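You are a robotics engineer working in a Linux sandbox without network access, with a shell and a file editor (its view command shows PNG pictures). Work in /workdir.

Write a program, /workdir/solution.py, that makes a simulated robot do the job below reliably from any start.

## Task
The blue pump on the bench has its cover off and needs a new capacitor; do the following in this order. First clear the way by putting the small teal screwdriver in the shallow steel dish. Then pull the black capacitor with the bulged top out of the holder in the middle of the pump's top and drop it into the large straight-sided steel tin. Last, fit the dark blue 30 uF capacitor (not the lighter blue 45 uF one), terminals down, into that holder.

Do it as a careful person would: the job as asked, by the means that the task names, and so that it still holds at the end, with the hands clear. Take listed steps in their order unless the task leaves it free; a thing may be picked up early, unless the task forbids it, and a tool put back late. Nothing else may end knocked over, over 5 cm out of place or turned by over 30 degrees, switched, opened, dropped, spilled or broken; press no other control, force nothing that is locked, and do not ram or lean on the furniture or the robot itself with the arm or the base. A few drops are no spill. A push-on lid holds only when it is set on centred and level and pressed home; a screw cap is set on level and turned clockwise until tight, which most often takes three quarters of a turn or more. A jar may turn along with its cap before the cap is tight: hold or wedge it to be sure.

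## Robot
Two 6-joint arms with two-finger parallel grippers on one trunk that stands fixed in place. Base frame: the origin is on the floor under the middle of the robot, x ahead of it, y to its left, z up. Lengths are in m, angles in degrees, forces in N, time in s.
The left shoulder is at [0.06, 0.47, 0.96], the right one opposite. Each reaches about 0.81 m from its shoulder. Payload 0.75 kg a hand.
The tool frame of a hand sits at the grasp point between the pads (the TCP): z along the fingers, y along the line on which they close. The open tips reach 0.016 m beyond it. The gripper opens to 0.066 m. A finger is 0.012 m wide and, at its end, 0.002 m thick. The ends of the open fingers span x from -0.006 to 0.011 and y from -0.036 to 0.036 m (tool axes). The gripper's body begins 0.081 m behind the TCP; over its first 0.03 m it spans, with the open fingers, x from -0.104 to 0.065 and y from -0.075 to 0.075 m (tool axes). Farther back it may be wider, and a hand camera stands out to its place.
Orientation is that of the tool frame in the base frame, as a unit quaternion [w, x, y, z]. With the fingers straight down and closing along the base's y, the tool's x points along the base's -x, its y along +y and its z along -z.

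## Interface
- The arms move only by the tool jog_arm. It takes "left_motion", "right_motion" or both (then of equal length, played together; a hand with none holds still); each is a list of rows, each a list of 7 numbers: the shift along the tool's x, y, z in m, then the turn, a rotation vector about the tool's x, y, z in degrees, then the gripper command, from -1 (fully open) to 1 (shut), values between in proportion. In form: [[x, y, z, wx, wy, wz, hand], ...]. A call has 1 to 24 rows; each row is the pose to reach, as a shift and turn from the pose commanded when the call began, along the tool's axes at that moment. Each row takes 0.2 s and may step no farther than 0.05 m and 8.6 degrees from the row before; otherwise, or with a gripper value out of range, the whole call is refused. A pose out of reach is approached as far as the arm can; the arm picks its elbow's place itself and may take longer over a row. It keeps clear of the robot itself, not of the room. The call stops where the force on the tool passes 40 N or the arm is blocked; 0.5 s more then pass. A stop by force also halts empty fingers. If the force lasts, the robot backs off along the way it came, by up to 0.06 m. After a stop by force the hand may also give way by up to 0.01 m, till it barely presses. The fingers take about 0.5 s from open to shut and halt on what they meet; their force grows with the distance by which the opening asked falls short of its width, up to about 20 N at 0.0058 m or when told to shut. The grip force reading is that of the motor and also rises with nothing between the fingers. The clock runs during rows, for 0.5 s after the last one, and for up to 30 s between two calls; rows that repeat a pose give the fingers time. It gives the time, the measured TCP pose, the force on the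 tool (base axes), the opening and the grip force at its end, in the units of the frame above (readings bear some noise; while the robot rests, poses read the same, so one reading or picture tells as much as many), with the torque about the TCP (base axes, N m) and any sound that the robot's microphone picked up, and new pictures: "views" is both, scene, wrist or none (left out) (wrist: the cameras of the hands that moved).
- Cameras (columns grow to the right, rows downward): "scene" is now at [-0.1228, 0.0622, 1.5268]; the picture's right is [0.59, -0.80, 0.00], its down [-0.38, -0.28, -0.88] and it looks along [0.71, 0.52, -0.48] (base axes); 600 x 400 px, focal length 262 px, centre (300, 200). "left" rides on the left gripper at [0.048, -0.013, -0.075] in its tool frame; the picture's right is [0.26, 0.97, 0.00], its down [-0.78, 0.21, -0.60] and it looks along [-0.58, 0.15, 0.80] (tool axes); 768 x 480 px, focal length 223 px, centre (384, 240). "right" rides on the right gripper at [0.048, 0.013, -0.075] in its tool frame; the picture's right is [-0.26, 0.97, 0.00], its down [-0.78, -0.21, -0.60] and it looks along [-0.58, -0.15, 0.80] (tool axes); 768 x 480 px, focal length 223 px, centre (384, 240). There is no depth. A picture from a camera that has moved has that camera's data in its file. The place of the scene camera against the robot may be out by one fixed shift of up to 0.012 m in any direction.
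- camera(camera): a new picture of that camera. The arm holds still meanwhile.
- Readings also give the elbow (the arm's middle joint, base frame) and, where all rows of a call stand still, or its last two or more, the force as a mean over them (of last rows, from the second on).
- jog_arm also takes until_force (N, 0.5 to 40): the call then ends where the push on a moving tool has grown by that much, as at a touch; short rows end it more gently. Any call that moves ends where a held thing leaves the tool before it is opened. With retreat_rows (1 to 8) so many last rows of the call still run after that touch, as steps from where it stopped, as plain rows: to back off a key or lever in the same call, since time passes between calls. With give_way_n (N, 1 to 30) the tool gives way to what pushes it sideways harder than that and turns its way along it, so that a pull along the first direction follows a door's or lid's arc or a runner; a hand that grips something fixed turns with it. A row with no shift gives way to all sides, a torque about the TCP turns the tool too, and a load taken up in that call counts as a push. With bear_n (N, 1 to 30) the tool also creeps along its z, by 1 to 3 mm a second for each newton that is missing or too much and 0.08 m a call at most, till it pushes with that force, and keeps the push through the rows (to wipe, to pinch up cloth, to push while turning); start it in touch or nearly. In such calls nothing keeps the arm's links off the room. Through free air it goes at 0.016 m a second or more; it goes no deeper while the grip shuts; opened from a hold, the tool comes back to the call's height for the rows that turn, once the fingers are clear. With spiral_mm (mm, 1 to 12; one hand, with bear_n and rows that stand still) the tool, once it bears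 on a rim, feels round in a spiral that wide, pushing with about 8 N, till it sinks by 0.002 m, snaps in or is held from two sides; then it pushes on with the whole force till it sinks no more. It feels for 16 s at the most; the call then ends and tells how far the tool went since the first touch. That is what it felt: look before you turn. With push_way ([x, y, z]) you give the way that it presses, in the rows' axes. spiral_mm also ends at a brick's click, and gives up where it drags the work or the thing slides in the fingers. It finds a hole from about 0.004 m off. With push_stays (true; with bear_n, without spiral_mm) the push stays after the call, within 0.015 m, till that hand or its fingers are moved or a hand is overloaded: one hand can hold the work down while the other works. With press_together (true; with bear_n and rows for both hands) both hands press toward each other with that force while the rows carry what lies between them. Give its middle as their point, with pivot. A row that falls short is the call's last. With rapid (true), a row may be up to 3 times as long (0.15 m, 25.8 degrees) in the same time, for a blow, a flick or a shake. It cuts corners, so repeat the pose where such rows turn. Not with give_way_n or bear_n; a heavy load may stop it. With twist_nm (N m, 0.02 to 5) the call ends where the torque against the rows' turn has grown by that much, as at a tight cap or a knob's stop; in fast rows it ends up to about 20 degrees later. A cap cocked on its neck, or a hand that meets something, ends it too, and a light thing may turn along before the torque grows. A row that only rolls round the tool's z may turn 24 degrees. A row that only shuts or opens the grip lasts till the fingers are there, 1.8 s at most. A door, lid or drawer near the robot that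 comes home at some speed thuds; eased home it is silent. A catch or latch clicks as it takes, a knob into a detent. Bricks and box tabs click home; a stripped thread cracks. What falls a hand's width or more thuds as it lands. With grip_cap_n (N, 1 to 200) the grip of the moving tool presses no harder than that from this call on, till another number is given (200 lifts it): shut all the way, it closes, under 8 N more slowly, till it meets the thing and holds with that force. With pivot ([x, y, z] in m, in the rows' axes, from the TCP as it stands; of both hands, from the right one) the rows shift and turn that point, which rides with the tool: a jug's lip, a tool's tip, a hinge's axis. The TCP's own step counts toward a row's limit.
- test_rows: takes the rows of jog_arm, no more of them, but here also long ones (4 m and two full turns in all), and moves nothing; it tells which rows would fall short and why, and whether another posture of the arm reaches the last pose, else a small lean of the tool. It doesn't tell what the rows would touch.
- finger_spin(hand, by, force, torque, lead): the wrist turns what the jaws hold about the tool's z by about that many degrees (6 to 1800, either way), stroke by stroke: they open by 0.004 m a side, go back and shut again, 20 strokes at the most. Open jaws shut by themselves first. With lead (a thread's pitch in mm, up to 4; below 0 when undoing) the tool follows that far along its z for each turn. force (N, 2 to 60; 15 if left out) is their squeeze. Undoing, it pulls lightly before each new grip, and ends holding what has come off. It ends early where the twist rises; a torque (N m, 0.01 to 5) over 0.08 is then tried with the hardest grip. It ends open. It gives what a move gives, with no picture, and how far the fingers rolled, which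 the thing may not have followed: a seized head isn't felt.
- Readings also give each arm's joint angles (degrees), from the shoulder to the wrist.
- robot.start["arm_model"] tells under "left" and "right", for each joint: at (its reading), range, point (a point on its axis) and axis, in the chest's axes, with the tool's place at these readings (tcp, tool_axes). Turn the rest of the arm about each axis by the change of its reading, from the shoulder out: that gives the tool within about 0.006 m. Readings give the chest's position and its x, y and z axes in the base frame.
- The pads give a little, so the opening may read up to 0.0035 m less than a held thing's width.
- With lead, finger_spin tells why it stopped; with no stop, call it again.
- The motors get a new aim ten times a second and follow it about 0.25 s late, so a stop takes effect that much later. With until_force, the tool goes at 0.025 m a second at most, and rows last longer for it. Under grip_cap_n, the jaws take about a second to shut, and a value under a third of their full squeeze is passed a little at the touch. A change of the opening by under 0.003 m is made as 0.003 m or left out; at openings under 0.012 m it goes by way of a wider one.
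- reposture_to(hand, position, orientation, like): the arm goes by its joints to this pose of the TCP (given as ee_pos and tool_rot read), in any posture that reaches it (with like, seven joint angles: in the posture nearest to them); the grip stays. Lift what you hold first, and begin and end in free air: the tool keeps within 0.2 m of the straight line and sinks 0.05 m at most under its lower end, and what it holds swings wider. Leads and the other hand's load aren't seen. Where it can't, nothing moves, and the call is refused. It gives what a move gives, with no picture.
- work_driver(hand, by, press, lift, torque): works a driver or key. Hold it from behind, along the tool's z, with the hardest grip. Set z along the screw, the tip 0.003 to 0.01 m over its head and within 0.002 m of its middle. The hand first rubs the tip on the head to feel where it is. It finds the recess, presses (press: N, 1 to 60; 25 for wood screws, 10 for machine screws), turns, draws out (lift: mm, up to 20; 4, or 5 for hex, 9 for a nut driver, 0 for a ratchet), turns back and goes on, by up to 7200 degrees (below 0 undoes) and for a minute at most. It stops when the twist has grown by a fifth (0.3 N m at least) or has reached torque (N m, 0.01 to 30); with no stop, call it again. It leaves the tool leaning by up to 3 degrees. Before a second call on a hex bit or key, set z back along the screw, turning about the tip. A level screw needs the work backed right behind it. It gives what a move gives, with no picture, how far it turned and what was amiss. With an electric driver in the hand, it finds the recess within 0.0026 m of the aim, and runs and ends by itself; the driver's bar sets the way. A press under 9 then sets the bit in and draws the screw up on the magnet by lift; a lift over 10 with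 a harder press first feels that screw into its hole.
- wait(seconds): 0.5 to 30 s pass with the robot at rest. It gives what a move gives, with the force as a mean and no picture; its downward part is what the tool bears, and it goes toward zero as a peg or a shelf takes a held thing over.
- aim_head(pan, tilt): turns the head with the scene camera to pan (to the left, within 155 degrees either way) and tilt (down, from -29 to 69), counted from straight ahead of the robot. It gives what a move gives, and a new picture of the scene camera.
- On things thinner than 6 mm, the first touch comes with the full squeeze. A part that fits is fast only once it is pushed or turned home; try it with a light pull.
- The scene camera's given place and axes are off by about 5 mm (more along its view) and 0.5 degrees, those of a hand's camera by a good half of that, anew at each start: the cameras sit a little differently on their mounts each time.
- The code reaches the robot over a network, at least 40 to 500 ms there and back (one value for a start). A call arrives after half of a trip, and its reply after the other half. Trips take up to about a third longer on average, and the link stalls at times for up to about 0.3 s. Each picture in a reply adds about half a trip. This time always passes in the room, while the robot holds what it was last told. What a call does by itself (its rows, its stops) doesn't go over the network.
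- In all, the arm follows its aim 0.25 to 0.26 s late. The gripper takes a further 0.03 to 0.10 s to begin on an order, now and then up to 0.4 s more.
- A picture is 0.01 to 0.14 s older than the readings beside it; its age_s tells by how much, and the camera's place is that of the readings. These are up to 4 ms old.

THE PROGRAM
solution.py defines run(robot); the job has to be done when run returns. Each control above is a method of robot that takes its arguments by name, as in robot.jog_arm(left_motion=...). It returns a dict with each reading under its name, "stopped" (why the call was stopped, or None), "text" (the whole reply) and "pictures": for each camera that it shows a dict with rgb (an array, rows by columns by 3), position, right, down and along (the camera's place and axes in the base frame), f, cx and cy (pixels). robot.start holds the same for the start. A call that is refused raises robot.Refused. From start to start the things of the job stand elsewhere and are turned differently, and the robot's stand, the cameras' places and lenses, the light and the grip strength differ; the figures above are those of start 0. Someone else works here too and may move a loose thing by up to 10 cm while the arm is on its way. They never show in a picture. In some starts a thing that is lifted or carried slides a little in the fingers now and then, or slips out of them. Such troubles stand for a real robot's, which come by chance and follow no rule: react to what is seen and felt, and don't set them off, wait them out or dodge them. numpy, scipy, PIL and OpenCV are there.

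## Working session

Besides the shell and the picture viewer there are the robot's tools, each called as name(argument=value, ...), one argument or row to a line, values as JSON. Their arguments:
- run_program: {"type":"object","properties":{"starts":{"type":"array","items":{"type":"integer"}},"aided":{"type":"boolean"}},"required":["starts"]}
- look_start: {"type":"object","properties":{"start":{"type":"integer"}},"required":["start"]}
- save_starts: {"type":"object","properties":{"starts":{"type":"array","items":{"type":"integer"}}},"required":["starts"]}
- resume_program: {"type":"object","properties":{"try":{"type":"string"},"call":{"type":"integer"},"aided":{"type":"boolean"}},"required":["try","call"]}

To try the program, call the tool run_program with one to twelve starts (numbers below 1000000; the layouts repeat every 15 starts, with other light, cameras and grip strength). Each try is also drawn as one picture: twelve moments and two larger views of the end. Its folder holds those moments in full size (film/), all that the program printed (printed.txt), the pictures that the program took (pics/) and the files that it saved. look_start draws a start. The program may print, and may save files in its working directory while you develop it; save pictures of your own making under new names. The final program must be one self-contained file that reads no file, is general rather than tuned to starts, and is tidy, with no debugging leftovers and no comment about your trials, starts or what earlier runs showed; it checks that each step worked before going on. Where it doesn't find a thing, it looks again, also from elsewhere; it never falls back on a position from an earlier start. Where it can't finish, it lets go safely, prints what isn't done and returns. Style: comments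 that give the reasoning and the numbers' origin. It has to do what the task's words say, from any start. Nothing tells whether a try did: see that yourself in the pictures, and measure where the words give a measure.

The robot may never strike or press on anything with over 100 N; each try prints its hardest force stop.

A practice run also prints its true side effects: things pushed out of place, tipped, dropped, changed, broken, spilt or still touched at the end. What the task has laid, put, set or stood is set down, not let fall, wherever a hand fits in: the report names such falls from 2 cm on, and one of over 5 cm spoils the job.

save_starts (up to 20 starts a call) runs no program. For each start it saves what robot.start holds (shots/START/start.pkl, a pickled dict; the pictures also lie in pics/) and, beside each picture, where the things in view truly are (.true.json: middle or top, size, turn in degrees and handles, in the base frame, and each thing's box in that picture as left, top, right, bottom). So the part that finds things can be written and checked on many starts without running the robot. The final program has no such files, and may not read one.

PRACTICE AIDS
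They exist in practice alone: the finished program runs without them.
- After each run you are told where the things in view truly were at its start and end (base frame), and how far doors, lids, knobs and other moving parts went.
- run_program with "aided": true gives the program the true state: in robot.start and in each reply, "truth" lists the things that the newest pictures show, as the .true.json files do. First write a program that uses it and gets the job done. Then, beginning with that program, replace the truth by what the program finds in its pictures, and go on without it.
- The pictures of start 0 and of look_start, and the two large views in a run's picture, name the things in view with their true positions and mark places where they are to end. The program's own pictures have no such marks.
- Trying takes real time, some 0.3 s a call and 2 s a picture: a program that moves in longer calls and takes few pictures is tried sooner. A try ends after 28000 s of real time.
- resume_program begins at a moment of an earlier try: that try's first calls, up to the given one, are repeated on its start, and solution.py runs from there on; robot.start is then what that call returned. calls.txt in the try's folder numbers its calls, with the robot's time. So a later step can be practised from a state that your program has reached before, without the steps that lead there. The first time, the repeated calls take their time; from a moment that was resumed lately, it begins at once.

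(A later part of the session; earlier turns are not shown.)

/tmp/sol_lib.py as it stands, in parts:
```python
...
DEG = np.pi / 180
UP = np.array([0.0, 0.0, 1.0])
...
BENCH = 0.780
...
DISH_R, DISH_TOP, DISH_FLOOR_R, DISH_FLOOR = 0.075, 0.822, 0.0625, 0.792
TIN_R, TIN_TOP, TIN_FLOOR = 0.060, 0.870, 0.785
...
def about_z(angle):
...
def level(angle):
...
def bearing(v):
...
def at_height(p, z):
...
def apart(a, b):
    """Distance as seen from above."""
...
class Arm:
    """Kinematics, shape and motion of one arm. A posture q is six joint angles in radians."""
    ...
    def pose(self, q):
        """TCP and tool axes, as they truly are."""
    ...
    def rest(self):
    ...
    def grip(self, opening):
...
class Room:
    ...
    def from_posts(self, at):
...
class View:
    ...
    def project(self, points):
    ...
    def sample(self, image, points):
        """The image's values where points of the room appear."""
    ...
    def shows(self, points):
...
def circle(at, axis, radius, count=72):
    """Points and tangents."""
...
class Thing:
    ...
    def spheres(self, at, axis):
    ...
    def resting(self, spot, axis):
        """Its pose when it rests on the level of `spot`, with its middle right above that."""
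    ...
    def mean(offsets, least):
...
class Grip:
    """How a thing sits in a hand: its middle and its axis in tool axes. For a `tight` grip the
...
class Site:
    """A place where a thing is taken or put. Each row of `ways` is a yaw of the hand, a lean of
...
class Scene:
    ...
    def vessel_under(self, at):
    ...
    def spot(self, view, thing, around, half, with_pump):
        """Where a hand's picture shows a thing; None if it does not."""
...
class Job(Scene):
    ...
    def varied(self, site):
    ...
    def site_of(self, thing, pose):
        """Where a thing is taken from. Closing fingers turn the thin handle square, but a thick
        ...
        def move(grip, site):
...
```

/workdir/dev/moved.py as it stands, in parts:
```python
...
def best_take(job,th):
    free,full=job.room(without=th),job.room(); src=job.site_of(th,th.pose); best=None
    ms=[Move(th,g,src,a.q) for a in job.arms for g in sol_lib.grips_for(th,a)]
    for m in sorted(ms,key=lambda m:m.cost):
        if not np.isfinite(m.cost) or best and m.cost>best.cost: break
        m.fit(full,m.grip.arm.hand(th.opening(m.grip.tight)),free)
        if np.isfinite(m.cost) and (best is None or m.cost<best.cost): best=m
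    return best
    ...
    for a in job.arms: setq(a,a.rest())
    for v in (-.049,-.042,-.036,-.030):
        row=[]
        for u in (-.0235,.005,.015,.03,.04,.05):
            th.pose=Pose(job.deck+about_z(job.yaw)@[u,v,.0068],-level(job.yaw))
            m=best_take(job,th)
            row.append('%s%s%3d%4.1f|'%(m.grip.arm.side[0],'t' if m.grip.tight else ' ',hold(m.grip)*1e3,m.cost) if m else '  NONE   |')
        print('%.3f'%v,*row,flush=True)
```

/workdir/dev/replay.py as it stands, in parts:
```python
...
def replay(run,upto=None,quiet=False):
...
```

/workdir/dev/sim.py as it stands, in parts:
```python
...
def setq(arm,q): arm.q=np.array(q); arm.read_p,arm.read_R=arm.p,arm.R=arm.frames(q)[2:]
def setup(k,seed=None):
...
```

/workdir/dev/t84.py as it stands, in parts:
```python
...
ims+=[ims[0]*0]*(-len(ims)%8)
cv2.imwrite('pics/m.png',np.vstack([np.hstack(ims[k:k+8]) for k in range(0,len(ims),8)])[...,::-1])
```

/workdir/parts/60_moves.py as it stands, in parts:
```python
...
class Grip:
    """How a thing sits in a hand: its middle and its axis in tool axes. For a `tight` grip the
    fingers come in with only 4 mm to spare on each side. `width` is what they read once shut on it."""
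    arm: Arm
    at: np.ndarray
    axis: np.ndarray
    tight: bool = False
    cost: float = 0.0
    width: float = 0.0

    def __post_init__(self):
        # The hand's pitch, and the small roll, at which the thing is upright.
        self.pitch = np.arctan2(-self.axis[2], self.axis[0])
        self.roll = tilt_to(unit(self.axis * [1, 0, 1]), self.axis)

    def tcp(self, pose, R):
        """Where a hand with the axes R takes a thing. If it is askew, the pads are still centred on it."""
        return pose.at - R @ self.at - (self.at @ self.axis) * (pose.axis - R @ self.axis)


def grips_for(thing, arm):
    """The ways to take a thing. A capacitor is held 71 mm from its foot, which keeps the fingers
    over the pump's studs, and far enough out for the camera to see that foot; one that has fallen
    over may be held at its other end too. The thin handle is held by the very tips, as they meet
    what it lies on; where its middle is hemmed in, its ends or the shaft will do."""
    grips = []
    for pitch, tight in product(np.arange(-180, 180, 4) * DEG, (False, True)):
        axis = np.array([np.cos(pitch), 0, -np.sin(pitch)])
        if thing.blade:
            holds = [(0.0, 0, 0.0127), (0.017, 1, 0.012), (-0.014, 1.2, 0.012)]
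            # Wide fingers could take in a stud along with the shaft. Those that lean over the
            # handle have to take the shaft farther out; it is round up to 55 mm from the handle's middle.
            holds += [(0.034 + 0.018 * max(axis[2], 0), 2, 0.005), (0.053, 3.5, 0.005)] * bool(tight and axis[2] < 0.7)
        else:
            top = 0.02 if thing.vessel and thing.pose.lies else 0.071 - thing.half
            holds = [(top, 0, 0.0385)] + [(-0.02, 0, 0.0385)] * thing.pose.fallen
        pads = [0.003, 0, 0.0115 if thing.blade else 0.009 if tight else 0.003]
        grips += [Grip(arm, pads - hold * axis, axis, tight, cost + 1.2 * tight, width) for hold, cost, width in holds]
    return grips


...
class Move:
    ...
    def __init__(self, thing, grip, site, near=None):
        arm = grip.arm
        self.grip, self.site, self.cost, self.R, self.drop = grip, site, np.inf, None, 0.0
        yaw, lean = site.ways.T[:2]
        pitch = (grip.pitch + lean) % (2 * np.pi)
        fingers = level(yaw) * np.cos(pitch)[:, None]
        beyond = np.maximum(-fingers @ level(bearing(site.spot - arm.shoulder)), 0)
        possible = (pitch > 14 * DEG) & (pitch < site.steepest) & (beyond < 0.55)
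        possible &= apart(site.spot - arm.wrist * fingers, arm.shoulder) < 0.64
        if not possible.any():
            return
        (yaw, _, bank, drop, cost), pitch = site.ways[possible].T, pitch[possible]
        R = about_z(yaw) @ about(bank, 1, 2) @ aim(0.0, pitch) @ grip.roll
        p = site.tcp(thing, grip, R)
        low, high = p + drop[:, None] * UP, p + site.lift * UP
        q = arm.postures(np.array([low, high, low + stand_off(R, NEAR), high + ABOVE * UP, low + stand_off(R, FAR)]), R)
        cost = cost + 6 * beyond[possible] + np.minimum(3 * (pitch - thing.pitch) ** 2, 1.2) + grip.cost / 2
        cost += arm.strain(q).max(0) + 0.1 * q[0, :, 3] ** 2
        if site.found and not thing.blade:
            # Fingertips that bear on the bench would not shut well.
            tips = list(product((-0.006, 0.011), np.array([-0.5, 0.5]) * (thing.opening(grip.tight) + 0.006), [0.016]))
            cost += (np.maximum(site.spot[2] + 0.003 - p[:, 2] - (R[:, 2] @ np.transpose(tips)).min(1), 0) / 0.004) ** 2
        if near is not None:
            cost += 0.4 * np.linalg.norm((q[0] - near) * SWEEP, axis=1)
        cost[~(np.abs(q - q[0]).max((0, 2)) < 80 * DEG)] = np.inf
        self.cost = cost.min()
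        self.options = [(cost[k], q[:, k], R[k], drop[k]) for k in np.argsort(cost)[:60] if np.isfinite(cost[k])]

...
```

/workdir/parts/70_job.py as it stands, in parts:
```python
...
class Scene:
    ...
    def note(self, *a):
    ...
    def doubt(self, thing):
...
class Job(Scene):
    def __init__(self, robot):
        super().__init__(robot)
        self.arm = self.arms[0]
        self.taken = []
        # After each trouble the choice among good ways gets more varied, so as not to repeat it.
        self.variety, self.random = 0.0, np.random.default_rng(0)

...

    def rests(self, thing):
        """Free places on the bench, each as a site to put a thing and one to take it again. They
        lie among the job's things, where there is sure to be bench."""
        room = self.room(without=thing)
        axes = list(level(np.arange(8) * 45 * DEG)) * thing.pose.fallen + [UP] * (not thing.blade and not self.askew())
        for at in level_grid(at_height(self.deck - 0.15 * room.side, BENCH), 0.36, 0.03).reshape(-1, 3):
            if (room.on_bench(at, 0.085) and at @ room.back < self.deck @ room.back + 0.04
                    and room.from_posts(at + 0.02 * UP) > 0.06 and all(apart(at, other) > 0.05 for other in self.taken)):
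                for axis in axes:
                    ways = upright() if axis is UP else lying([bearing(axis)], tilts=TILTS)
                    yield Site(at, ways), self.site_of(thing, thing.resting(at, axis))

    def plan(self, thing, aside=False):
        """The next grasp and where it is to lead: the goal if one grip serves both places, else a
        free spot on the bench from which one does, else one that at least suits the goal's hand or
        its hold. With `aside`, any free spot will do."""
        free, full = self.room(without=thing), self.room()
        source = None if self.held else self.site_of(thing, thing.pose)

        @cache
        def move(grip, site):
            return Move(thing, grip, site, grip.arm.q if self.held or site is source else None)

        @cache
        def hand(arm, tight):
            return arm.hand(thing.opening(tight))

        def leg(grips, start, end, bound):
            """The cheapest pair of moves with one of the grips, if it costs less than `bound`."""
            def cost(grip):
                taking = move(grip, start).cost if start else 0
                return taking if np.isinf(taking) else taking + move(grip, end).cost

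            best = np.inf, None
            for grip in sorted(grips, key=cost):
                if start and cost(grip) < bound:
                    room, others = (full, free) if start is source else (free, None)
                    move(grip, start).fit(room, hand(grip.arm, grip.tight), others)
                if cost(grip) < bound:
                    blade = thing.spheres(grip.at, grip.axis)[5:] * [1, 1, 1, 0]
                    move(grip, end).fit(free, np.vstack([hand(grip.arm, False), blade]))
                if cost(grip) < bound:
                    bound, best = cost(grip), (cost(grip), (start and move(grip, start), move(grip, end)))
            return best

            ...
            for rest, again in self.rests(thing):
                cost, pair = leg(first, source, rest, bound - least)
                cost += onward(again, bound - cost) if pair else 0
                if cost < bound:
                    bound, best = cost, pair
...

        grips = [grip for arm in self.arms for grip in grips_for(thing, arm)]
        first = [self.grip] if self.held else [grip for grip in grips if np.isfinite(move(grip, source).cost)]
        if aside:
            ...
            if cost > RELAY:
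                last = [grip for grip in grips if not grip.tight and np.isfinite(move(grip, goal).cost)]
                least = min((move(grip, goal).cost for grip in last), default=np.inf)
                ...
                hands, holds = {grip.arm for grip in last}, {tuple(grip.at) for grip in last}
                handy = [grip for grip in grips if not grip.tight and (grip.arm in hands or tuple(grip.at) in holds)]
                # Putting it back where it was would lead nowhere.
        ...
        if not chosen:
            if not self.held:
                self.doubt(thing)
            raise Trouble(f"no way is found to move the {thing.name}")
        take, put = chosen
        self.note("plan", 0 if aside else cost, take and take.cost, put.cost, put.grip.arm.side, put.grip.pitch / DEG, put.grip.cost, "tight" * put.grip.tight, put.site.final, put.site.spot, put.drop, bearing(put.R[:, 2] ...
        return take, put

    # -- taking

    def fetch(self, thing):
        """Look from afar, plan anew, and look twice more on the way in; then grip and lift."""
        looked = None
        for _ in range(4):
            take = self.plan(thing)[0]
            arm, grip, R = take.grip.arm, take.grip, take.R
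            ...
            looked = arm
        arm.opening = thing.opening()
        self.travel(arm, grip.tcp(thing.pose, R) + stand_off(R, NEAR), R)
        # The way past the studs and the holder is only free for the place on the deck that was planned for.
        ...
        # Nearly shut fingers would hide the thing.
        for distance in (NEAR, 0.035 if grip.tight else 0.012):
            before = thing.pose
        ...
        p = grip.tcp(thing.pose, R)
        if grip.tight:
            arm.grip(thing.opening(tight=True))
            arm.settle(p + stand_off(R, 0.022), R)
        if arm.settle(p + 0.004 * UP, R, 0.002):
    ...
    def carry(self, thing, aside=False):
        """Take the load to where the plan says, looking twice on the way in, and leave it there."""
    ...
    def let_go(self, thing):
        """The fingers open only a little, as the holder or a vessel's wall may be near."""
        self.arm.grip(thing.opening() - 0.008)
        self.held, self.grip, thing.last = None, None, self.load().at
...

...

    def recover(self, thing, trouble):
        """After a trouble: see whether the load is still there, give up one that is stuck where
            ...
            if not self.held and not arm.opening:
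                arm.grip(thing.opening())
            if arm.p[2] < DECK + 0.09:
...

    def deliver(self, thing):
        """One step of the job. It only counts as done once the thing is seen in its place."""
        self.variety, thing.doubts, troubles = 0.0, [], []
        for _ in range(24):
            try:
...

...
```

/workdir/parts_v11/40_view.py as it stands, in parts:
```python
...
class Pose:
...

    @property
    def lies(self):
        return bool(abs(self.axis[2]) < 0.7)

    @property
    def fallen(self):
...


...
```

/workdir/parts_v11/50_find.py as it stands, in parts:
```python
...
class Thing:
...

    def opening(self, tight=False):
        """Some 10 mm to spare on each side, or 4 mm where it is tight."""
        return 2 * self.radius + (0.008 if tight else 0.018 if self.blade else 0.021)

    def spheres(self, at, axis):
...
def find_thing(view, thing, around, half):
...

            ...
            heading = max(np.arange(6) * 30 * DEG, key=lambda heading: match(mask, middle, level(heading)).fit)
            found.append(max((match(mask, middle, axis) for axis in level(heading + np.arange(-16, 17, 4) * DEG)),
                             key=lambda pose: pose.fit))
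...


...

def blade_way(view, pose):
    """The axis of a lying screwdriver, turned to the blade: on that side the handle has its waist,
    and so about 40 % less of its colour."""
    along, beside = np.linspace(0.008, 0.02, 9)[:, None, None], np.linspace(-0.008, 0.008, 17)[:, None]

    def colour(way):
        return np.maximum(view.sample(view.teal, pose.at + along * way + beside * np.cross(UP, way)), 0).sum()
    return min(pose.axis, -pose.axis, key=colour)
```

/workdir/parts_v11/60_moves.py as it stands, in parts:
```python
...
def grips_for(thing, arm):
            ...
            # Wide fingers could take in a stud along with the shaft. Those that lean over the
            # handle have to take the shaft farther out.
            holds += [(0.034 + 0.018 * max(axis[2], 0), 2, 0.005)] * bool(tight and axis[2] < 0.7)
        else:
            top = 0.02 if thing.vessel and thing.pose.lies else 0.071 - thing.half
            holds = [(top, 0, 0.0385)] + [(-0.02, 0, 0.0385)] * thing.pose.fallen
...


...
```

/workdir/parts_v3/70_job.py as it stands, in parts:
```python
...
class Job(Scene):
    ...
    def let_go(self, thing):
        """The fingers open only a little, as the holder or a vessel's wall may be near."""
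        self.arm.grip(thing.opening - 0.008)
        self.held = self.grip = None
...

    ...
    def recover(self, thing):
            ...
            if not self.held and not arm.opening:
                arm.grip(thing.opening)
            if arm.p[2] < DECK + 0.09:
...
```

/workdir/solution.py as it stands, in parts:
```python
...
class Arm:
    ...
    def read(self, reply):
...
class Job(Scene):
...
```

View /workdir/runs/040_start273/film.png

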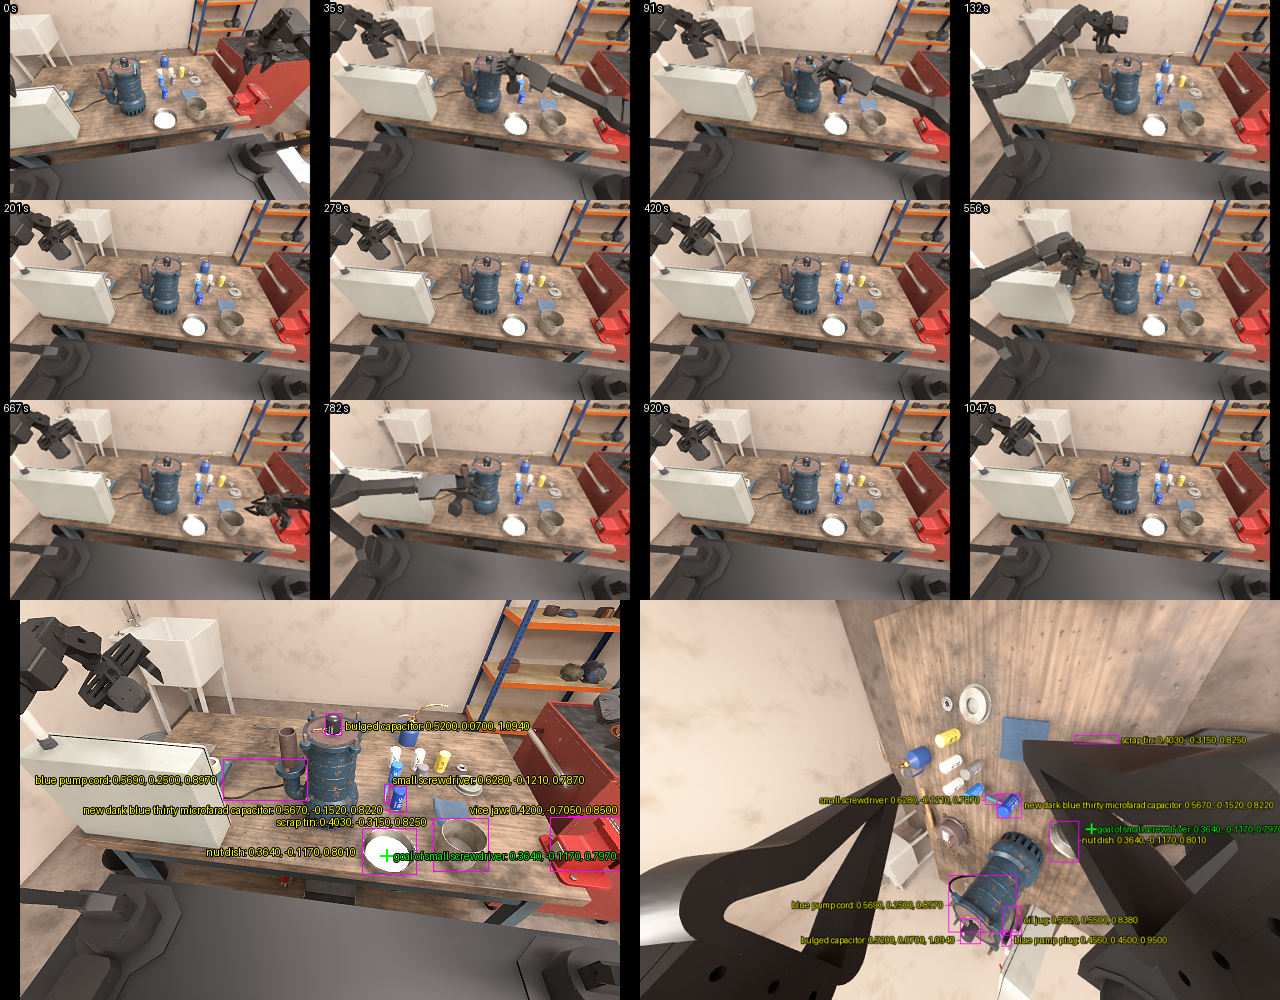

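```bash
cd /workdir && cat > dev/mc3.py <<'E'
"""Random resting poses on the bench: is there a grasp, and if not, why?  mc3.py d|o|n count layouts..."""
from dev.moved import *
what,n=sys.argv[1],int(sys.argv[2]); rng=np.random.default_rng(3); tally={}
for k in map(int,sys.argv[3:]):
    for i in range(n):
        job,r=setup(k); th={'d':job.driver,'o':job.old,'n':job.new}[what]
        for a in job.arms: setq(a,a.rest())
        if th is not job.driver: job.driver.pose=job.driver.resting(at_height(job.dish.at,DISH_FLOOR),level(np.array(0.)))
        if th is job.new: job.old.pose=job.old.resting(at_height(job.tin.at,TIN_FLOOR),UP)
        room=job.room(without=th)
        while True:
            ax=level(np.array(rng.uniform(-np.pi,np.pi))); uv=rng.normal([-.04,-.13],[.10,.13])
            at=at_height(job.deck+about_z(job.yaw)@[*uv,0],BENCH); p=th.resting(at,ax); sp=th.spheres(p.at,p.axis)
            if job.vessel_under(at) is None and apart(at,job.deck)>.09 and -.22<uv[0]<.14 and (room.from_posts(sp[:,:3]+.0005*UP)-sp[:,3]).min()>-.0001: break
        th.pose=p; why='ok'
        if not best_take(job,th):
            why='other'
            keep=job.new.pose
            if th is not job.new:
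                job.new.pose=None
                if best_take(job,th): why='newcap'
            if why=='other':
                d,t=job.dish.at,job.tin.at; job.dish.at=job.dish.at-[0,0,0]; job.dish.top=job.tin.top=.5; job.dish.floor=job.tin.floor=.5
                if best_take(job,th): why='vessel'
                else:
                    pp=sol_lib.pump_posts; sol_lib.pump_posts=lambda *a:[]
                    why='pump' if best_take(job,th) else 'reach'; sol_lib.pump_posts=pp
            print(k,why,np.round(uv*1000).astype(int),int((bearing(ax)-job.yaw+np.pi)%(2*np.pi)/DEG-180),end=' | ',flush=True)
        tally[why]=tally.get(why,0)+1
print(); print(what,tally)
E
(timeout 550 python3 -m dev.mc3 d 20 0 1 2 3 4 7 10 14 > /tmp/a.txt &  timeout 550 python3 -m dev.mc3 o 20 0 1 2 3 4 7 10 14 > /tmp/b.txt; wait); cat /tmp/a.txt /tmp/b.txt
```

```text
1 reach [ 62 153] 134 | 1 pump [-46 168] 71 | 1 pump [  34 -109] 175 | 2 reach [ 113 -126] -60 | 2 pump [-51 249] -70 | 2 newcap [ 115 -270] 165 | 2 reach [ 105 -115] 93 | 2 pump [103  56] -2 | 2 pump [133 206] 53 | 3 newcap [ 90 -55] -101 | 3 newcap [  83 -165] -28 | 3 newcap [ 76 -92] -70 | 4 vessel [ -56 -150] 135 | 4 pump [127   1] 2 | 4 reach [ 132 -202] -1 | 4 vessel [ -46 -149] -92 | 7 vessel [ -94 -112] 173 | 10 pump [ 140 -105] 152 | 10 vessel [ -24 -107] 12 | 10 vessel [ 137 -336] 124 | 10 pump [ 97 108] -26 | 10 reach [ -10 -501] -146 | 14 reach [114 -73] -65 | 
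d {'ok': 137, 'reach': 6, 'pump': 8, 'newcap': 4, 'vessel': 5}
1 reach [ 113 -126] -60 | 1 pump [-51 249] -70 | 2 pump [ 105 -115] 93 | 2 pump [133 206] 53 | 3 newcap [  86 -120] 115 | 3 pump [133  -3] 137 | 4 newcap [  41 -158] -120 | 4 pump [124 -57] -172 | 4 vessel [ -51 -136] -49 | 4 pump [ 110 -126] -47 | 7 vessel [ -72 -108] 125 | 7 pump [ 97 108] -26 | 10 reach [ -10 -501] -146 | 14 newcap [ -35 -126] -60 | 
o {'ok': 146, 'reach': 2, 'pump': 7, 'newcap': 3, 'vessel': 2}
```

```bash
cd /workdir && python3 - <<'E'
from dev.ed import sub
sub('50','''    def opening(self, tight=False):
        """Some 10 mm to spare on each side, or 4 mm where it is tight."""
        return 2 * self.radius + (0.008 if tight else 0.018 if self.blade else 0.021)
''','''    @property
    def opening(self):
        """Some 10 mm to spare on each side."""
        return 2 * self.radius + (0.018 if self.blade else 0.021)
''')
sub('50','''    """The axis of a lying screwdriver, turned to the blade: on that side the handle has its waist,
    and so about 40 % less of its colour."""
    along, beside = np.linspace(0.008, 0.02, 9)[:, None, None], np.linspace(-0.008, 0.008, 17)[:, None]

    def colour(way):
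        return np.maximum(view.sample(view.teal, pose.at + along * way + beside * np.cross(UP, way)), 0).sum()
    return min(pose.axis, -pose.axis, key=colour)
''','''    """The axis of a lying screwdriver, turned to the blade: on that side the handle has its waist,
    and so about 40 % less of its colour. The shaft is greyer than deck and wood, and where it shows
    it tells the heading better than the short handle."""
    def strip(way, first, last, beside):
        return pose.at + np.linspace(first, last, 12)[:, None, None] * way + np.c_[beside] * np.cross(UP, way)

    def colour(way):
        return np.maximum(view.sample(view.teal, strip(way, 0.008, 0.02, np.linspace(-0.008, 0.008, 17))), 0).sum()

    def shaft(swing):
        points = strip(about_z(swing) @ axis, 0.028, 0.062, [-0.004, -0.001, 0.001, 0.004])
        greyer = np.clip(view.sample(view.red, points) @ [0.5, -0.5, -0.5, 0.5] / 0.04, -1, 1)
        return np.mean(greyer * view.shows(points).all(1)) - abs(swing)

    axis = min(pose.axis, -pose.axis, key=colour)
    return about_z(max(np.arange(-12, 12.1, 0.5) * DEG, key=shaft)) @ axis
''')
sub('60','''    """How a thing sits in a hand: its middle and its axis in tool axes. For a `tight` grip the
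    fingers come in with only 4 mm to spare on each side. `width` is what they read once shut on it."""
    arm: Arm
    at: np.ndarray
    axis: np.ndarray
    tight: bool = False
    cost: float = 0.0
    width: float = 0.0
''','''    """How a thing sits in a hand: its middle and its axis in tool axes. The fingers come in with
    the `opening`, and read `width` once they are shut on it."""
    arm: Arm
    at: np.ndarray
    axis: np.ndarray
    opening: float = 0.0
    width: float = 0.0
    cost: float = 0.0
''')
sub('60','''what it lies on; where its middle is hemmed in, its ends or the shaft will do."""''',
'''what it lies on; where its middle is hemmed in, its ends or the shaft will do. Where it is tight,
    the fingers come in with only 4 mm to spare on each side."""''')
sub('60','''            # handle have to take the shaft farther out; it is round up to 55 mm from the handle's middle.
            holds += [(0.034 + 0.018 * max(axis[2], 0), 2, 0.005), (0.053, 3.5, 0.005)] * bool(tight and axis[2] < 0.7)
''','''            # handle have to take the shaft farther out.
            shaft = [(0.034 + 0.018 * max(axis[2], 0), 2, 0.005), (0.052, 3.5, 0.005), (0.060, 5, 0.005)]
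            holds += shaft * bool(tight and axis[2] < 0.7)
''')
sub('60','''        grips += [Grip(arm, pads - hold * axis, axis, tight, cost + 1.2 * tight, width) for hold, cost, width in holds]
''','''        grips += [Grip(arm, pads - hold * axis, axis, width + 0.009 if tight else thing.opening, width, cost + 1.2 * tight)
                  for hold, cost, width in holds]
''')
sub('60','(thing.opening(grip.tight) + 0.006)','(grip.opening + 0.006)')
sub('70','''        @cache
        def hand(arm, tight):
            return arm.hand(thing.opening(tight))

''','')
sub('70','hand(grip.arm, grip.tight), others)','hand(grip.arm, grip.opening), others)')
sub('70','np.vstack([hand(grip.arm, False), blade])','np.vstack([hand(grip.arm, thing.opening), blade])')
sub('70','''        source = None if self.held else self.site_of(thing, thing.pose)
''','''        source, hand = None if self.held else self.site_of(thing, thing.pose), cache(Arm.hand)
''')
sub('70','''                last = [grip for grip in grips if not grip.tight and np.isfinite(move(grip, goal).cost)]''',
'''                last = [grip for grip in easy if np.isfinite(move(grip, goal).cost)]''')
sub('70','''                handy = [grip for grip in grips if not grip.tight and (grip.arm in hands or tuple(grip.at) in holds)]''',
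'''                handy = [grip for grip in easy if grip.arm in hands or tuple(grip.at) in holds]''')
sub('70','''        first = [self.grip] if self.held''','''        easy = [grip for grip in grips if grip.opening == thing.opening]
        first = [self.grip] if self.held''')
sub('70','"tight" * put.grip.tight','put.grip.opening')
sub('70','''        arm.opening = thing.opening()
''','''        arm.opening, tight = thing.opening, grip.opening < thing.opening
''')
sub('70','0.035 if grip.tight else','0.035 if tight else')
sub('70','''        if grip.tight:
            arm.grip(thing.opening(tight=True))
''','''        if tight:
            arm.grip(grip.opening)
''')
sub('70','thing.opening() - 0.008','thing.opening - 0.008')
sub('70','arm.grip(thing.opening())','arm.grip(thing.opening)')
E
grep -n "tight\|opening()" parts/*.py | cut -c1-170
sed -i "s/m.grip.arm.hand(th.opening(m.grip.tight))/m.grip.arm.hand(m.grip.opening)/; s/'t' if m.grip.tight else/'t' if m.grip.opening<th.opening else/; s/for v in (-.049,-.042,-.036,-.030)/for v in (-.042,-.036,-.030,-.026)/; s/(-.0235,.005,.015,.03,.04,.05)/(.005,.015,.03,.04,.05,.06)/" dev/moved.py
(timeout 500 python3 -m dev.moved 1 2 4 > /tmp/a.txt &  timeout 500 python3 -m dev.moved 6 9 14 > /tmp/b.txt; wait); paste /tmp/a.txt /tmp/b.txt | expand -t 76
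```

```text
parts/30_plan.py:87:            # The margin grows with the distance from a tight end, as does the arm's straying.
parts/60_moves.py:37:    what it lies on; where its middle is hemmed in, its ends or the shaft will do. Where it is tight,
parts/60_moves.py:40:    for pitch, tight in product(np.arange(-180, 180, 4) * DEG, (False, True)):
parts/60_moves.py:47:            holds += shaft * bool(tight and axis[2] < 0.7)
parts/60_moves.py:51:        pads = [0.003, 0, 0.0115 if thing.blade else 0.009 if tight else 0.003]
parts/60_moves.py:52:        grips += [Grip(arm, pads - hold * axis, axis, width + 0.009 if tight else thing.opening, width, cost + 1.2 * tight)
parts/70_job.py:526:        arm.opening, tight = thing.opening, grip.opening < thing.opening
parts/70_job.py:531:        for distance in (NEAR, 0.035 if tight else 0.012):
parts/70_job.py:540:        if tight:
layout 1                                                                    layout 6
-0.042 r  16 5.9|   NONE   |   NONE   | lt 51 7.8| lt 60 9.2| lt 6011.1|    -0.042 lt 17 3.6| lt 34 3.9| lt 33 4.2| lt 51 4.6| lt 33 5.1| lt 52 5.5|
-0.036 lt 34 4.8| lt 33 5.0| lt 52 5.7| lt 52 5.7| lt 60 6.5|   NONE   |    -0.036 lt 34 3.8| lt 34 3.7| lt 52 4.4| lt 51 5.1| lt 60 6.4|   NONE   |
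-0.030 lt 34 4.3| lt 34 4.5| lt 52 5.1| lt 60 5.9|   NONE   |   NONE   |    -0.030 lt 34 3.4| lt 33 3.9| lt 51 4.3| lt 59 5.2|   NONE   |   NONE   |
-0.026 lt 34 4.2| lt 52 4.9| lt 52 5.3| lt 60 6.4|   NONE   |   NONE   |    -0.026 lt 34 3.1| lt 51 3.8| lt 60 4.6| lt 60 6.2|   NONE   |   NONE   |
layout 2                                                                    layout 9
-0.042 lt 17 3.5| lt 34 3.8| lt 33 4.2| lt 52 4.5| lt 60 5.2| lt 52 5.7|    -0.042 lt 17 3.2| lt 34 3.6| lt 34 3.4| lt 34 3.9| lt 33 3.9| lt 33 4.3|
-0.036 lt 34 3.9| lt 34 3.7| lt 52 4.3| lt 60 5.1| lt 60 6.4|   NONE   |    -0.036 lt 34 3.6| lt 34 3.5| lt 52 4.2| lt 52 4.5| lt 52 5.5| lt 60 6.2|
-0.030 lt 34 3.4| lt 33 3.9| lt 51 4.3| lt 59 5.3|   NONE   |   NONE   |    -0.030 lt 34 3.3| lt 33 3.9| lt 52 4.1| lt 59 5.2| l   0 8.6| l -13 5.6|
-0.026 lt 34 3.2| lt 51 3.8| lt 60 4.7| lt 59 6.1|   NONE   |   NONE   |    -0.026 lt 34 2.9| lt 52 3.6| lt 60 4.4| lt 59 6.1| l   0 8.3|   NONE   |
layout 4                                                                    layout 14
-0.042 lt 17 3.4| lt 34 3.7| lt 34 3.8| lt 34 4.1| lt 33 4.6| lt 34 4.9|    -0.042 r  16 5.1|   NONE   |   NONE   |   NONE   | rt 52 7.9| rt 59 8.8|
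-0.036 lt 34 3.6| lt 34 3.5| lt 52 4.2| lt 51 5.0| lt 60 5.8| lt 60 8.8|    -0.036 rt 59 7.5|   NONE   |   NONE   |   NONE   |   NONE   |   NONE   |
-0.030 lt 34 3.4| lt 33 3.9| lt 52 4.2| lt 59 5.2|   NONE   |   NONE   |    -0.030 rt 52 6.5| rt 59 7.6| lt 5910.1|   NONE   |   NONE   |   NONE   |
-0.026 lt 34 3.0| lt 52 3.7| lt 60 4.5| lt 60 6.2|   NONE   |   NONE   |    -0.026 rt 52 6.5| rt 59 7.4| lt 59 9.4| lt 5911.0|   NONE   |   NONE   |
```

```bash
cd /workdir && python3 - <<'E'
from dev.ed import sub
sub('70','''        return self.varied(Site(spot, ways, max(rim - spot[2], 0.03), found=pose, give=0.006 * (pose.lies and not thing.blade)))
''','''        give = 0.003 if thing.blade else 0.006 * pose.lies
        return self.varied(Site(spot, ways, max(rim - spot[2], 0.03), found=pose, give=give))
''')
E
(timeout 500 python3 -m dev.moved 1 2 > /tmp/a.txt &  timeout 500 python3 -m dev.moved 6 14 > /tmp/b.txt; wait); paste /tmp/a.txt /tmp/b.txt | expand -t 76
cat > dev/shaft.py <<'E'
from dev.replay import *
import glob,os
ims=[]; orig=sol_lib.blade_way
def bw(view,pose):
    ax=orig(view,pose); old=pose.axis*np.sign(pose.axis@ax)
    c=view.project(pose.at+.02*ax); x,y=np.clip(c.astype(int)-60,0,[648,360])
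    a=cv2.resize(np.clip(view.rgb[y:y+120,x:x+120],0,255).astype(np.uint8),None,fx=2,fy=2,interpolation=cv2.INTER_CUBIC)
    for w,col in ((old,(255,0,0)),(ax,(0,255,0))):
        for t in (0,.035,.05,.0645):
            p=(view.project(pose.at+t*w)-[x,y])*2; cv2.circle(a,tuple(map(int,p)),2,col,-1)
    cv2.putText(a,'%.1f'%((bearing(ax)-bearing(old)+np.pi)%(2*np.pi)/DEG-180),(3,16),0,.6,(0,255,0),2)
    got.append((abs(np.cross(ax,old)[2]),a)); return ax
sol_lib.blade_way=bw
for run in sorted(glob.glob('runs/0[34][07]_start2[56]*'))[:18]:
    got=[]
    try: replay(run,upto=16,quiet=True)
    except Exception as e: print(run,repr(e))
    if got: ims.append(max(got,key=lambda g:g[0])[1])
while len(ims)%6: ims.append(0*ims[0])
cv2.imwrite('pics/m.png',np.vstack([np.hstack(ims[k:k+6]) for k in range(0,len(ims),6)])[...,::-1])
E
python3 -m dev.shaft | grep -v ^ended
```

```text
layout 1                                                                    layout 6
-0.042 r  17 5.4| lt 34 5.7| lt 34 6.3| lt 52 6.3| lt 52 6.9| lt 60 8.2|    -0.042 lt 17 3.6| lt 34 3.9| lt 33 4.2| lt 51 4.6| lt 34 5.1| lt 52 5.5|
-0.036 lt 34 4.8| lt 33 5.0| lt 52 5.7| lt 52 5.7| lt 60 6.5| lt 60 8.4|    -0.036 lt 34 3.8| lt 34 3.7| lt 52 4.4| lt 51 5.1| lt 60 6.2| lt 60 7.4|
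-0.030 lt 34 4.3| lt 34 4.5| lt 52 5.1| lt 60 5.9| lt 59 7.6|   NONE   |    -0.030 lt 34 3.4| lt 33 3.9| lt 51 4.3| lt 59 5.2| lt 60 6.6|   NONE   |
-0.026 lt 34 4.2| lt 52 4.9| lt 52 5.3| lt 60 6.4|   NONE   |   NONE   |    -0.026 lt 34 3.1| lt 51 3.8| lt 60 4.6| lt 60 6.1|   NONE   |   NONE   |
layout 2                                                                    layout 14
-0.042 lt 17 3.5| lt 34 3.8| lt 33 4.2| lt 52 4.5| lt 33 5.1| lt 52 5.7|    -0.042 r  17 5.0| rt 17 6.6| rt 34 6.6| rt 52 6.8| rt 52 7.0| rt 60 7.8|
-0.036 lt 34 3.9| lt 34 3.7| lt 52 4.3| lt 60 5.1| lt 59 6.2| lt 60 7.4|    -0.036 r  17 5.9| lt 52 7.4| rt 33 7.4| rt 52 7.1| rt 60 7.9| rt 59 9.1|
-0.030 lt 34 3.4| lt 33 3.9| lt 51 4.3| lt 59 5.3| lt 60 6.7|   NONE   |    -0.030 rt 52 6.5| lt 52 7.2| lt 52 7.6| lt 60 8.5|   NONE   |   NONE   |
-0.026 lt 34 3.2| lt 51 3.8| lt 60 4.7| lt 59 6.1|   NONE   |   NONE   |    -0.026 rt 52 6.5| rt 52 7.0| lt 52 7.4| lt 60 8.3|   NONE   |   NONE   |
```

View /workdir/pics/m.png

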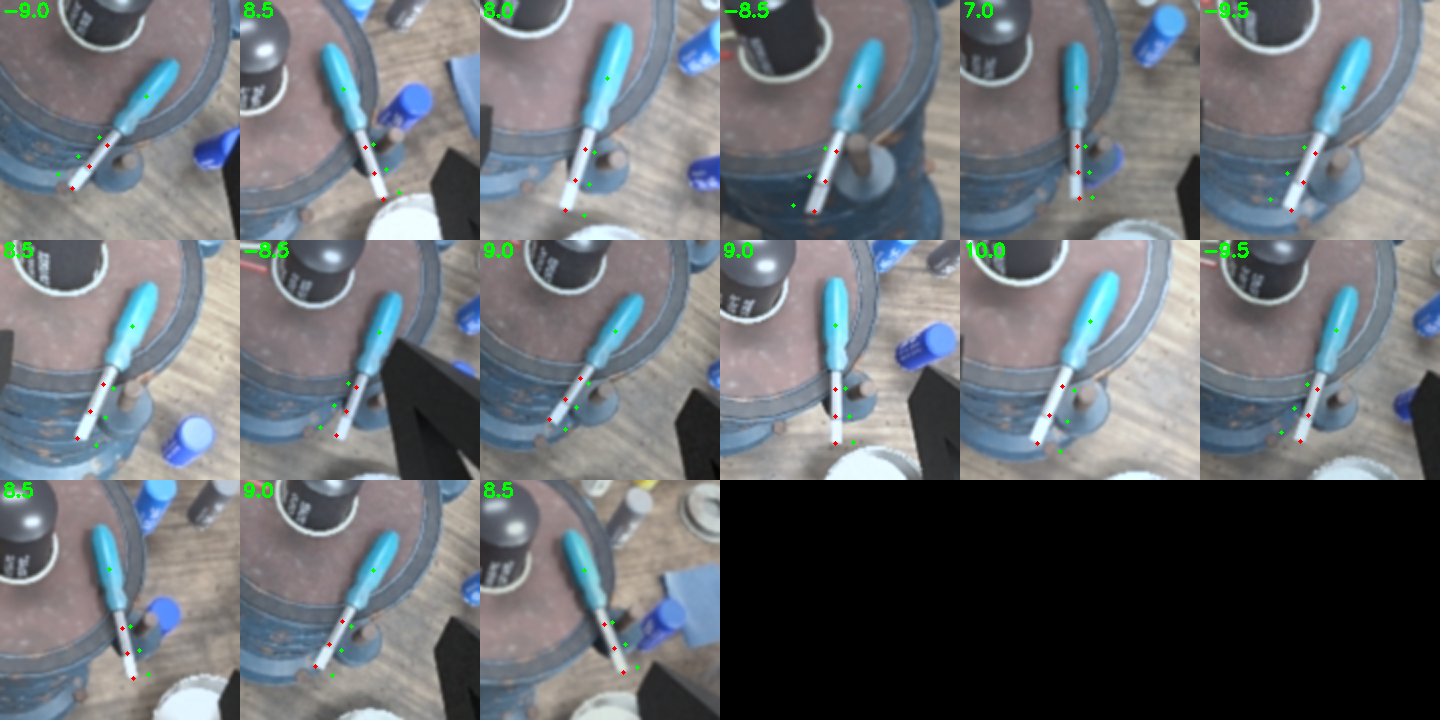

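```bash
cd /workdir && python3 - <<'E'
from dev.ed import sub
s=open('parts/50_find.py').read(); old=open('parts_v11/50_find.py').read()
open('parts/50_find.py','w').write(s[:s.index('def blade_way')]+old[old.index('def blade_way'):])
sub('50','np.arange(-16, 17, 4)','np.arange(-16, 17, 2)')
E
sh dev/mk.sh && cat >> solution.py <<'E'

_gf=grips_for
def grips_for(thing,arm):
    g=_gf(thing,arm)
    return [x for x in g if x.cost>6] if thing.blade and thing.pose.at[2]>1 else g
_dl=Job.deliver
Job.deliver=lambda self,thing: thing is self.driver and _dl(self,thing)
E
```

```text
(no output)
```

run_program(
  starts=[271,257,260,274],
  aided=true,
)

```text
start 271: the program ran to its end; ended at 66 s after 41 calls; force stops 0; side effects: none; picture: runs/041_start271/film.png
truly, at the start (base frame, m): small screwdriver middle [0.475, 0.021, 1.1], turned 180.0 degrees; nut dish middle [0.379, -0.133, 0.801], turned 3.0 degrees; bulged capacitor middle [0.52, 0.07, 1.094], turned 130.0 degrees; scrap tin middle [0.406, -0.333, 0.825], turned -50.0 degrees; new dark blue thirty microfarad capacitor middle [0.556, -0.172, 0.822], turned 130.0 degrees; vice jaw middle [0.42, -0.705, 0.85], slid to 0.0 (shut 0.0, open 0.08); blue pump cord middle [0.569, 0.25, 0.897]
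truly, at the end (base frame, m): small screwdriver middle [0.376, -0.128, 0.801], turned 138.0 degrees; nut dish middle [0.379, -0.133, 0.801], turned 3.0 degrees; bulged capacitor middle [0.52, 0.07, 1.094], turned 130.0 degrees; scrap tin middle [0.406, -0.333, 0.825], turned -50.0 degrees; new dark blue thirty microfarad capacitor middle [0.556, -0.172, 0.822], turned 130.0 degrees; vice jaw middle [0.42, -0.705, 0.85], slid to 0.0 (shut 0.0, open 0.08); blue pump cord middle [0.569, 0.25, 0.897]
truly, parts that move: vice jaw slides from 0 (shut) to 80 (open) mm: 0 at the start, 0 to 0 on the way, 0 at the end; blue pump impeller turns from 0 (shut) to 360 (open) degrees: 0 at the start, 0 to 0 on the way, 0 at the end
Not done: drop the bulged capacitor into the tin; fit the 30 uF capacitor.

start 257: the program ran to its end; ended at 55 s after 32 calls; force stops 0; side effects: none; picture: runs/041_start257/film.png
truly, at the start (base frame, m): small screwdriver middle [0.475, 0.121, 1.1], turned 180.0 degrees; nut dish middle [0.385, -0.02, 0.801], turned 90.0 degrees; bulged capacitor middle [0.52, 0.17, 1.094], turned 130.0 degrees; scrap tin middle [0.388, -0.198, 0.825], turned 20.0 degrees; new dark blue thirty microfarad capacitor middle [0.566, -0.114, 0.822], turned 161.0 degrees; vice jaw middle [0.42, -0.605, 0.85], slid to 0.0 (shut 0.0, open 0.08); blue pump cord middle [0.569, 0.35, 0.897]; vice screw bar middle [0.42, -0.68, 0.826], turned to -0.0 degrees (shut 0.0, open 200.0); blue submersible pump middle [0.522, 0.209, 0.947], turned 90.0 degrees
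truly, at the end (base frame, m): small screwdriver middle [0.384, -0.018, 0.801], turned 137.0 degrees; nut dish middle [0.385, -0.02, 0.801], turned 90.0 degrees; bulged capacitor middle [0.52, 0.17, 1.094], turned 130.0 degrees; scrap tin middle [0.388, -0.198, 0.825], turned 20.0 degrees; new dark blue thirty microfarad capacitor middle [0.566, -0.114, 0.822], turned 161.0 degrees; vice jaw middle [0.42, -0.605, 0.85], slid to 0.0 (shut 0.0, open 0.08); blue pump cord middle [0.569, 0.35, 0.897]; vice screw bar middle [0.42, -0.68, 0.826], turned to -0.0 degrees (shut 0.0, open 200.0); blue submersible pump middle [0.522, 0.209, 0.947], turned 90.0 degrees
truly, parts that move: vice jaw slides from 0 (shut) to 80 (open) mm: 0 at the start, 0 to 0 on the way, 0 at the end; vice screw bar turns from 0 (shut) to 200 (open) degrees: -0 at the start, -0 to -0 on the way, -0 at the end; blue pump impeller turns from 0 (shut) to 360 (open) degrees: 0 at the start, 0 to 0 on the way, 0 at the end
Not done: drop the bulged capacitor into the tin; fit the 30 uF capacitor.

start 260: the program ran to its end; ended at 66 s after 36 calls; force stops 0; side effects: none; picture: runs/041_start260/film.png
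truly, at the start (base frame, m): small screwdriver middle [0.321, 0.775, 1.1], turned -135.0 degrees; nut dish middle [0.344, 0.594, 0.801], turned -47.0 degrees; bulged capacitor middle [0.318, 0.841, 1.094], turned 175.0 degrees; scrap tin middle [0.522, 0.502, 0.825], turned -53.0 degrees; new dark blue thirty microfarad capacitor middle [0.503, 0.655, 0.822], turned 116.0 degrees; blue submersible pump middle [0.292, 0.87, 0.947], turned 135.0 degrees; blue pump cord middle [0.226, 1.003, 0.897]; blue pump plug middle [0.005, 1.065, 0.95], turned 135.0 degrees
truly, at the end (base frame, m): small screwdriver middle [0.344, 0.594, 0.801], turned 155.0 degrees; nut dish middle [0.344, 0.594, 0.801], turned -47.0 degrees; scrap tin middle [0.522, 0.502, 0.825], turned -53.0 degrees; new dark blue thirty microfarad capacitor middle [0.503, 0.655, 0.822], turned 116.0 degrees
truly, parts that move: blue pump impeller turns from 0 (shut) to 360 (open) degrees: 0 at the start, 0 to 0 on the way, 0 at the end
Not done: drop the bulged capacitor into the tin; fit the 30 uF capacitor.

start 274: the program ran to its end; ended at 56 s after 35 calls; force stops 0; side effects: none; picture: runs/041_start274/film.png
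truly, at the start (base frame, m): small screwdriver middle [0.525, 0.221, 1.1], turned 180.0 degrees; nut dish middle [0.435, 0.08, 0.801], turned 90.0 degrees; bulged capacitor middle [0.57, 0.27, 1.094], turned 130.0 degrees; scrap tin middle [0.476, -0.132, 0.825], turned -96.0 degrees; new dark blue thirty microfarad capacitor middle [0.575, 0.133, 0.822], turned 116.0 degrees; vice jaw middle [0.47, -0.505, 0.85], slid to 0.0 (shut 0.0, open 0.08); vice screw bar middle [0.47, -0.58, 0.826], turned to -0.0 degrees (shut 0.0, open 200.0); blue submersible pump middle [0.572, 0.309, 0.947], turned 90.0 degrees; blue pump cord middle [0.619, 0.45, 0.897]
truly, at the end (base frame, m): small screwdriver middle [0.438, 0.076, 0.801], turned 156.0 degrees; nut dish middle [0.435, 0.08, 0.801], turned 90.0 degrees; bulged capacitor middle [0.57, 0.27, 1.094], turned 130.0 degrees; scrap tin middle [0.476, -0.132, 0.825], turned -96.0 degrees; new dark blue thirty microfarad capacitor middle [0.575, 0.133, 0.822], turned 116.0 degrees; vice jaw middle [0.47, -0.505, 0.85], slid to 0.0 (shut 0.0, open 0.08); blue pump cord middle [0.619, 0.45, 0.897]; blue submersible pump middle [0.572, 0.309, 0.947], turned 90.0 degrees; vice screw bar middle [0.47, -0.58, 0.826], turned to -0.0 degrees (shut 0.0, open 200.0)
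truly, parts that move: vice jaw slides from 0 (shut) to 80 (open) mm: 0 at the start, 0 to 0 on the way, 0 at the end; vice screw bar turns from 0 (shut) to 200 (open) degrees: -0 at the start, -0 to -0 on the way, -0 at the end; blue pump impeller turns from 0 (shut) to 360 (open) degrees: 0 at the start, 0 to 0 on the way, 0 at the end
Not done: drop the bulged capacitor into the tin; fit the 30 uF capacitor.
```

```bash
cd /workdir && python3 - <<'E'
from dev.ed import sub
sub('70','''        self.taken = []
''','''        # Spots on the bench that are not to be used, and places where a thing could not be taken.
        self.taken, self.stuck = [], []
''')
sub('70','''                    and room.from_posts(at + 0.02 * UP) > 0.06 and all(apart(at, other) > 0.05 for other in self.taken)):
''','''                    and room.from_posts(at + 0.02 * UP) > 0.06 and not self.in_the_way(at, 0.2)
                    and all(apart(at, other) > 0.05 for other in self.taken)):
''')
sub('70','''    def rests(self, thing):
''','''    def in_the_way(self, at, reach):
        return any(np.linalg.norm(at - place) < reach for place in self.stuck)

    def rests(self, thing):
''')
sub('70','''            if not self.held:
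                self.doubt(thing)
''','''            if not self.held:
                self.stuck += [thing.pose.at] * (thing is not self.new)
                self.doubt(thing)
''')
sub('70','''    def fetch(self, thing):
''','''    def fetch(self, thing, aside=False):
''')
sub('70','take = self.plan(thing)[0]','take = self.plan(thing, aside)[0]')
sub('70','''        """One step of the job. It only counts as done once the thing is seen in its place."""
        self.variety, thing.doubts, troubles = 0.0, [], []
''','''        """One step of the job. It only counts as done once the thing is seen in its place. Where
        it could not be taken, the new capacitor may be what keeps the hand from it, and is set aside."""
        self.variety, self.stuck, thing.doubts, troubles = 0.0, [], [], []
''')
sub('70','''                if not self.held:
                    self.fetch(thing)
                self.carry(thing)
            except Trouble as trouble:
                print(f"Trying again, as {trouble}.")
                self.note("trouble", trouble)
                self.recover(thing, trouble)
''','''                load = self.held or (self.new if self.in_the_way(self.new.pose.at, 0.15) else thing)
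                if not self.held:
                    self.fetch(load, aside=load is not thing)
                self.carry(load, aside=load is not thing)
            except Trouble as trouble:
                print(f"Trying again, as {trouble}.")
                self.note("trouble", trouble)
                self.recover(trouble)
''')
sub('70','''    def recover(self, thing, trouble):''','''    def recover(self, trouble):''')
sub('70','''        arm = self.arm
        if self.held and (self.grip.arm.shut''','''        arm, thing = self.arm, self.held
        if thing and (self.grip.arm.shut''')
E
sed -n '/def recover/,/def deliver/p;/def finish/,/^def run/p' parts/70_job.py; cat dev/mkf.sh; ls dev
```

```text
    def recover(self, trouble):
        """After a trouble: see whether the load is still there, give up one that is stuck where
        it lay, and draw back into free air."""
        arm, thing = self.arm, self.held
        if thing and (self.grip.arm.shut or trouble.grave and np.linalg.norm(self.load().at - thing.pose.at) < 0.015):
            self.held, self.grip, thing.last = None, None, self.load().at
            if np.linalg.norm(thing.last - thing.pose.at) > 0.09:
                thing.pose = None
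        with suppress(Trouble):
            if not self.held and not arm.opening:
                arm.grip(thing.opening)
            if arm.p[2] < DECK + 0.09:
                arm.slide(arm.p + (0.05 * UP if self.held else stand_off(arm.R, NEAR)))

    def deliver(self, thing):
    def finish(self):
        """Set down what is still held, and take both hands away from the work."""
        thing, self.taken = self.held, []
        for _ in range(8):
            try:
                if self.held:
                    self.carry(thing, aside=True)
            except Trouble as trouble:
                self.recover(thing, trouble)
        for arm in self.arms:
            with suppress(Trouble):
                self.park(arm)


def run(robot):
#!/bin/sh
# mkf.sh "[(thing,(lo,hi)),...]" seed
cd /workdir; cat parts/*.py dev/fault_tail.py > solution.py; echo "FAULTS=$1; SEED=${2:-0}" >> solution.py
__pycache__
base.py
cal.py
cal2.py
cal3.py
collect.py
data.py
drv.py
e1.py
e2.py
e3.py
e4.py
e5.py
e6.py
ed.py
ends.py
exp_args
exp_tail.py
fall.py
fault_tail.py
fits.py
kin.py
lib.py
mc.py
mc2.py
mc3.py
mk.sh
mkf.sh
mkset.py
mont.py
moved.py
obs.pkl
obs.py
rec.py
replay.py
shaft.py
showlog.py
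sim.py
slips.py
t1.py
t10.py
t11.py
t12.py
t13.py
t14.py
t15.py
t16.py
t17.py
t18.py
t19.py
t19a.py
t2.py
t20.py
t21.py
t22.py
t23.py
t3.py
t30.py
t31.py
t32.py
t33.py
t34.py
t35.py
t36.py
t37.py
t38.py
t39.py
t4.py
t40.py
t41.py
t42.py
t43.py
t44.py
t45.py
t46.py
t47.py
t48.py
t49.py
t5.py
t50.py
t51.py
t52.py
t6.py
t60.py
t61.py
t62.py
t63.py
t64.py
t65.py
t66.py
t67.py
t68.py
t69.py
t7.py
t70.py
t71.py
t72.py
t73.py
t74.py
t75.py
t76.py
t8.py
t80.py
t81.py
t82.py
t83.py
t84.py
t85.py
t9.py
tail.py
tr.sh
useset.py
```

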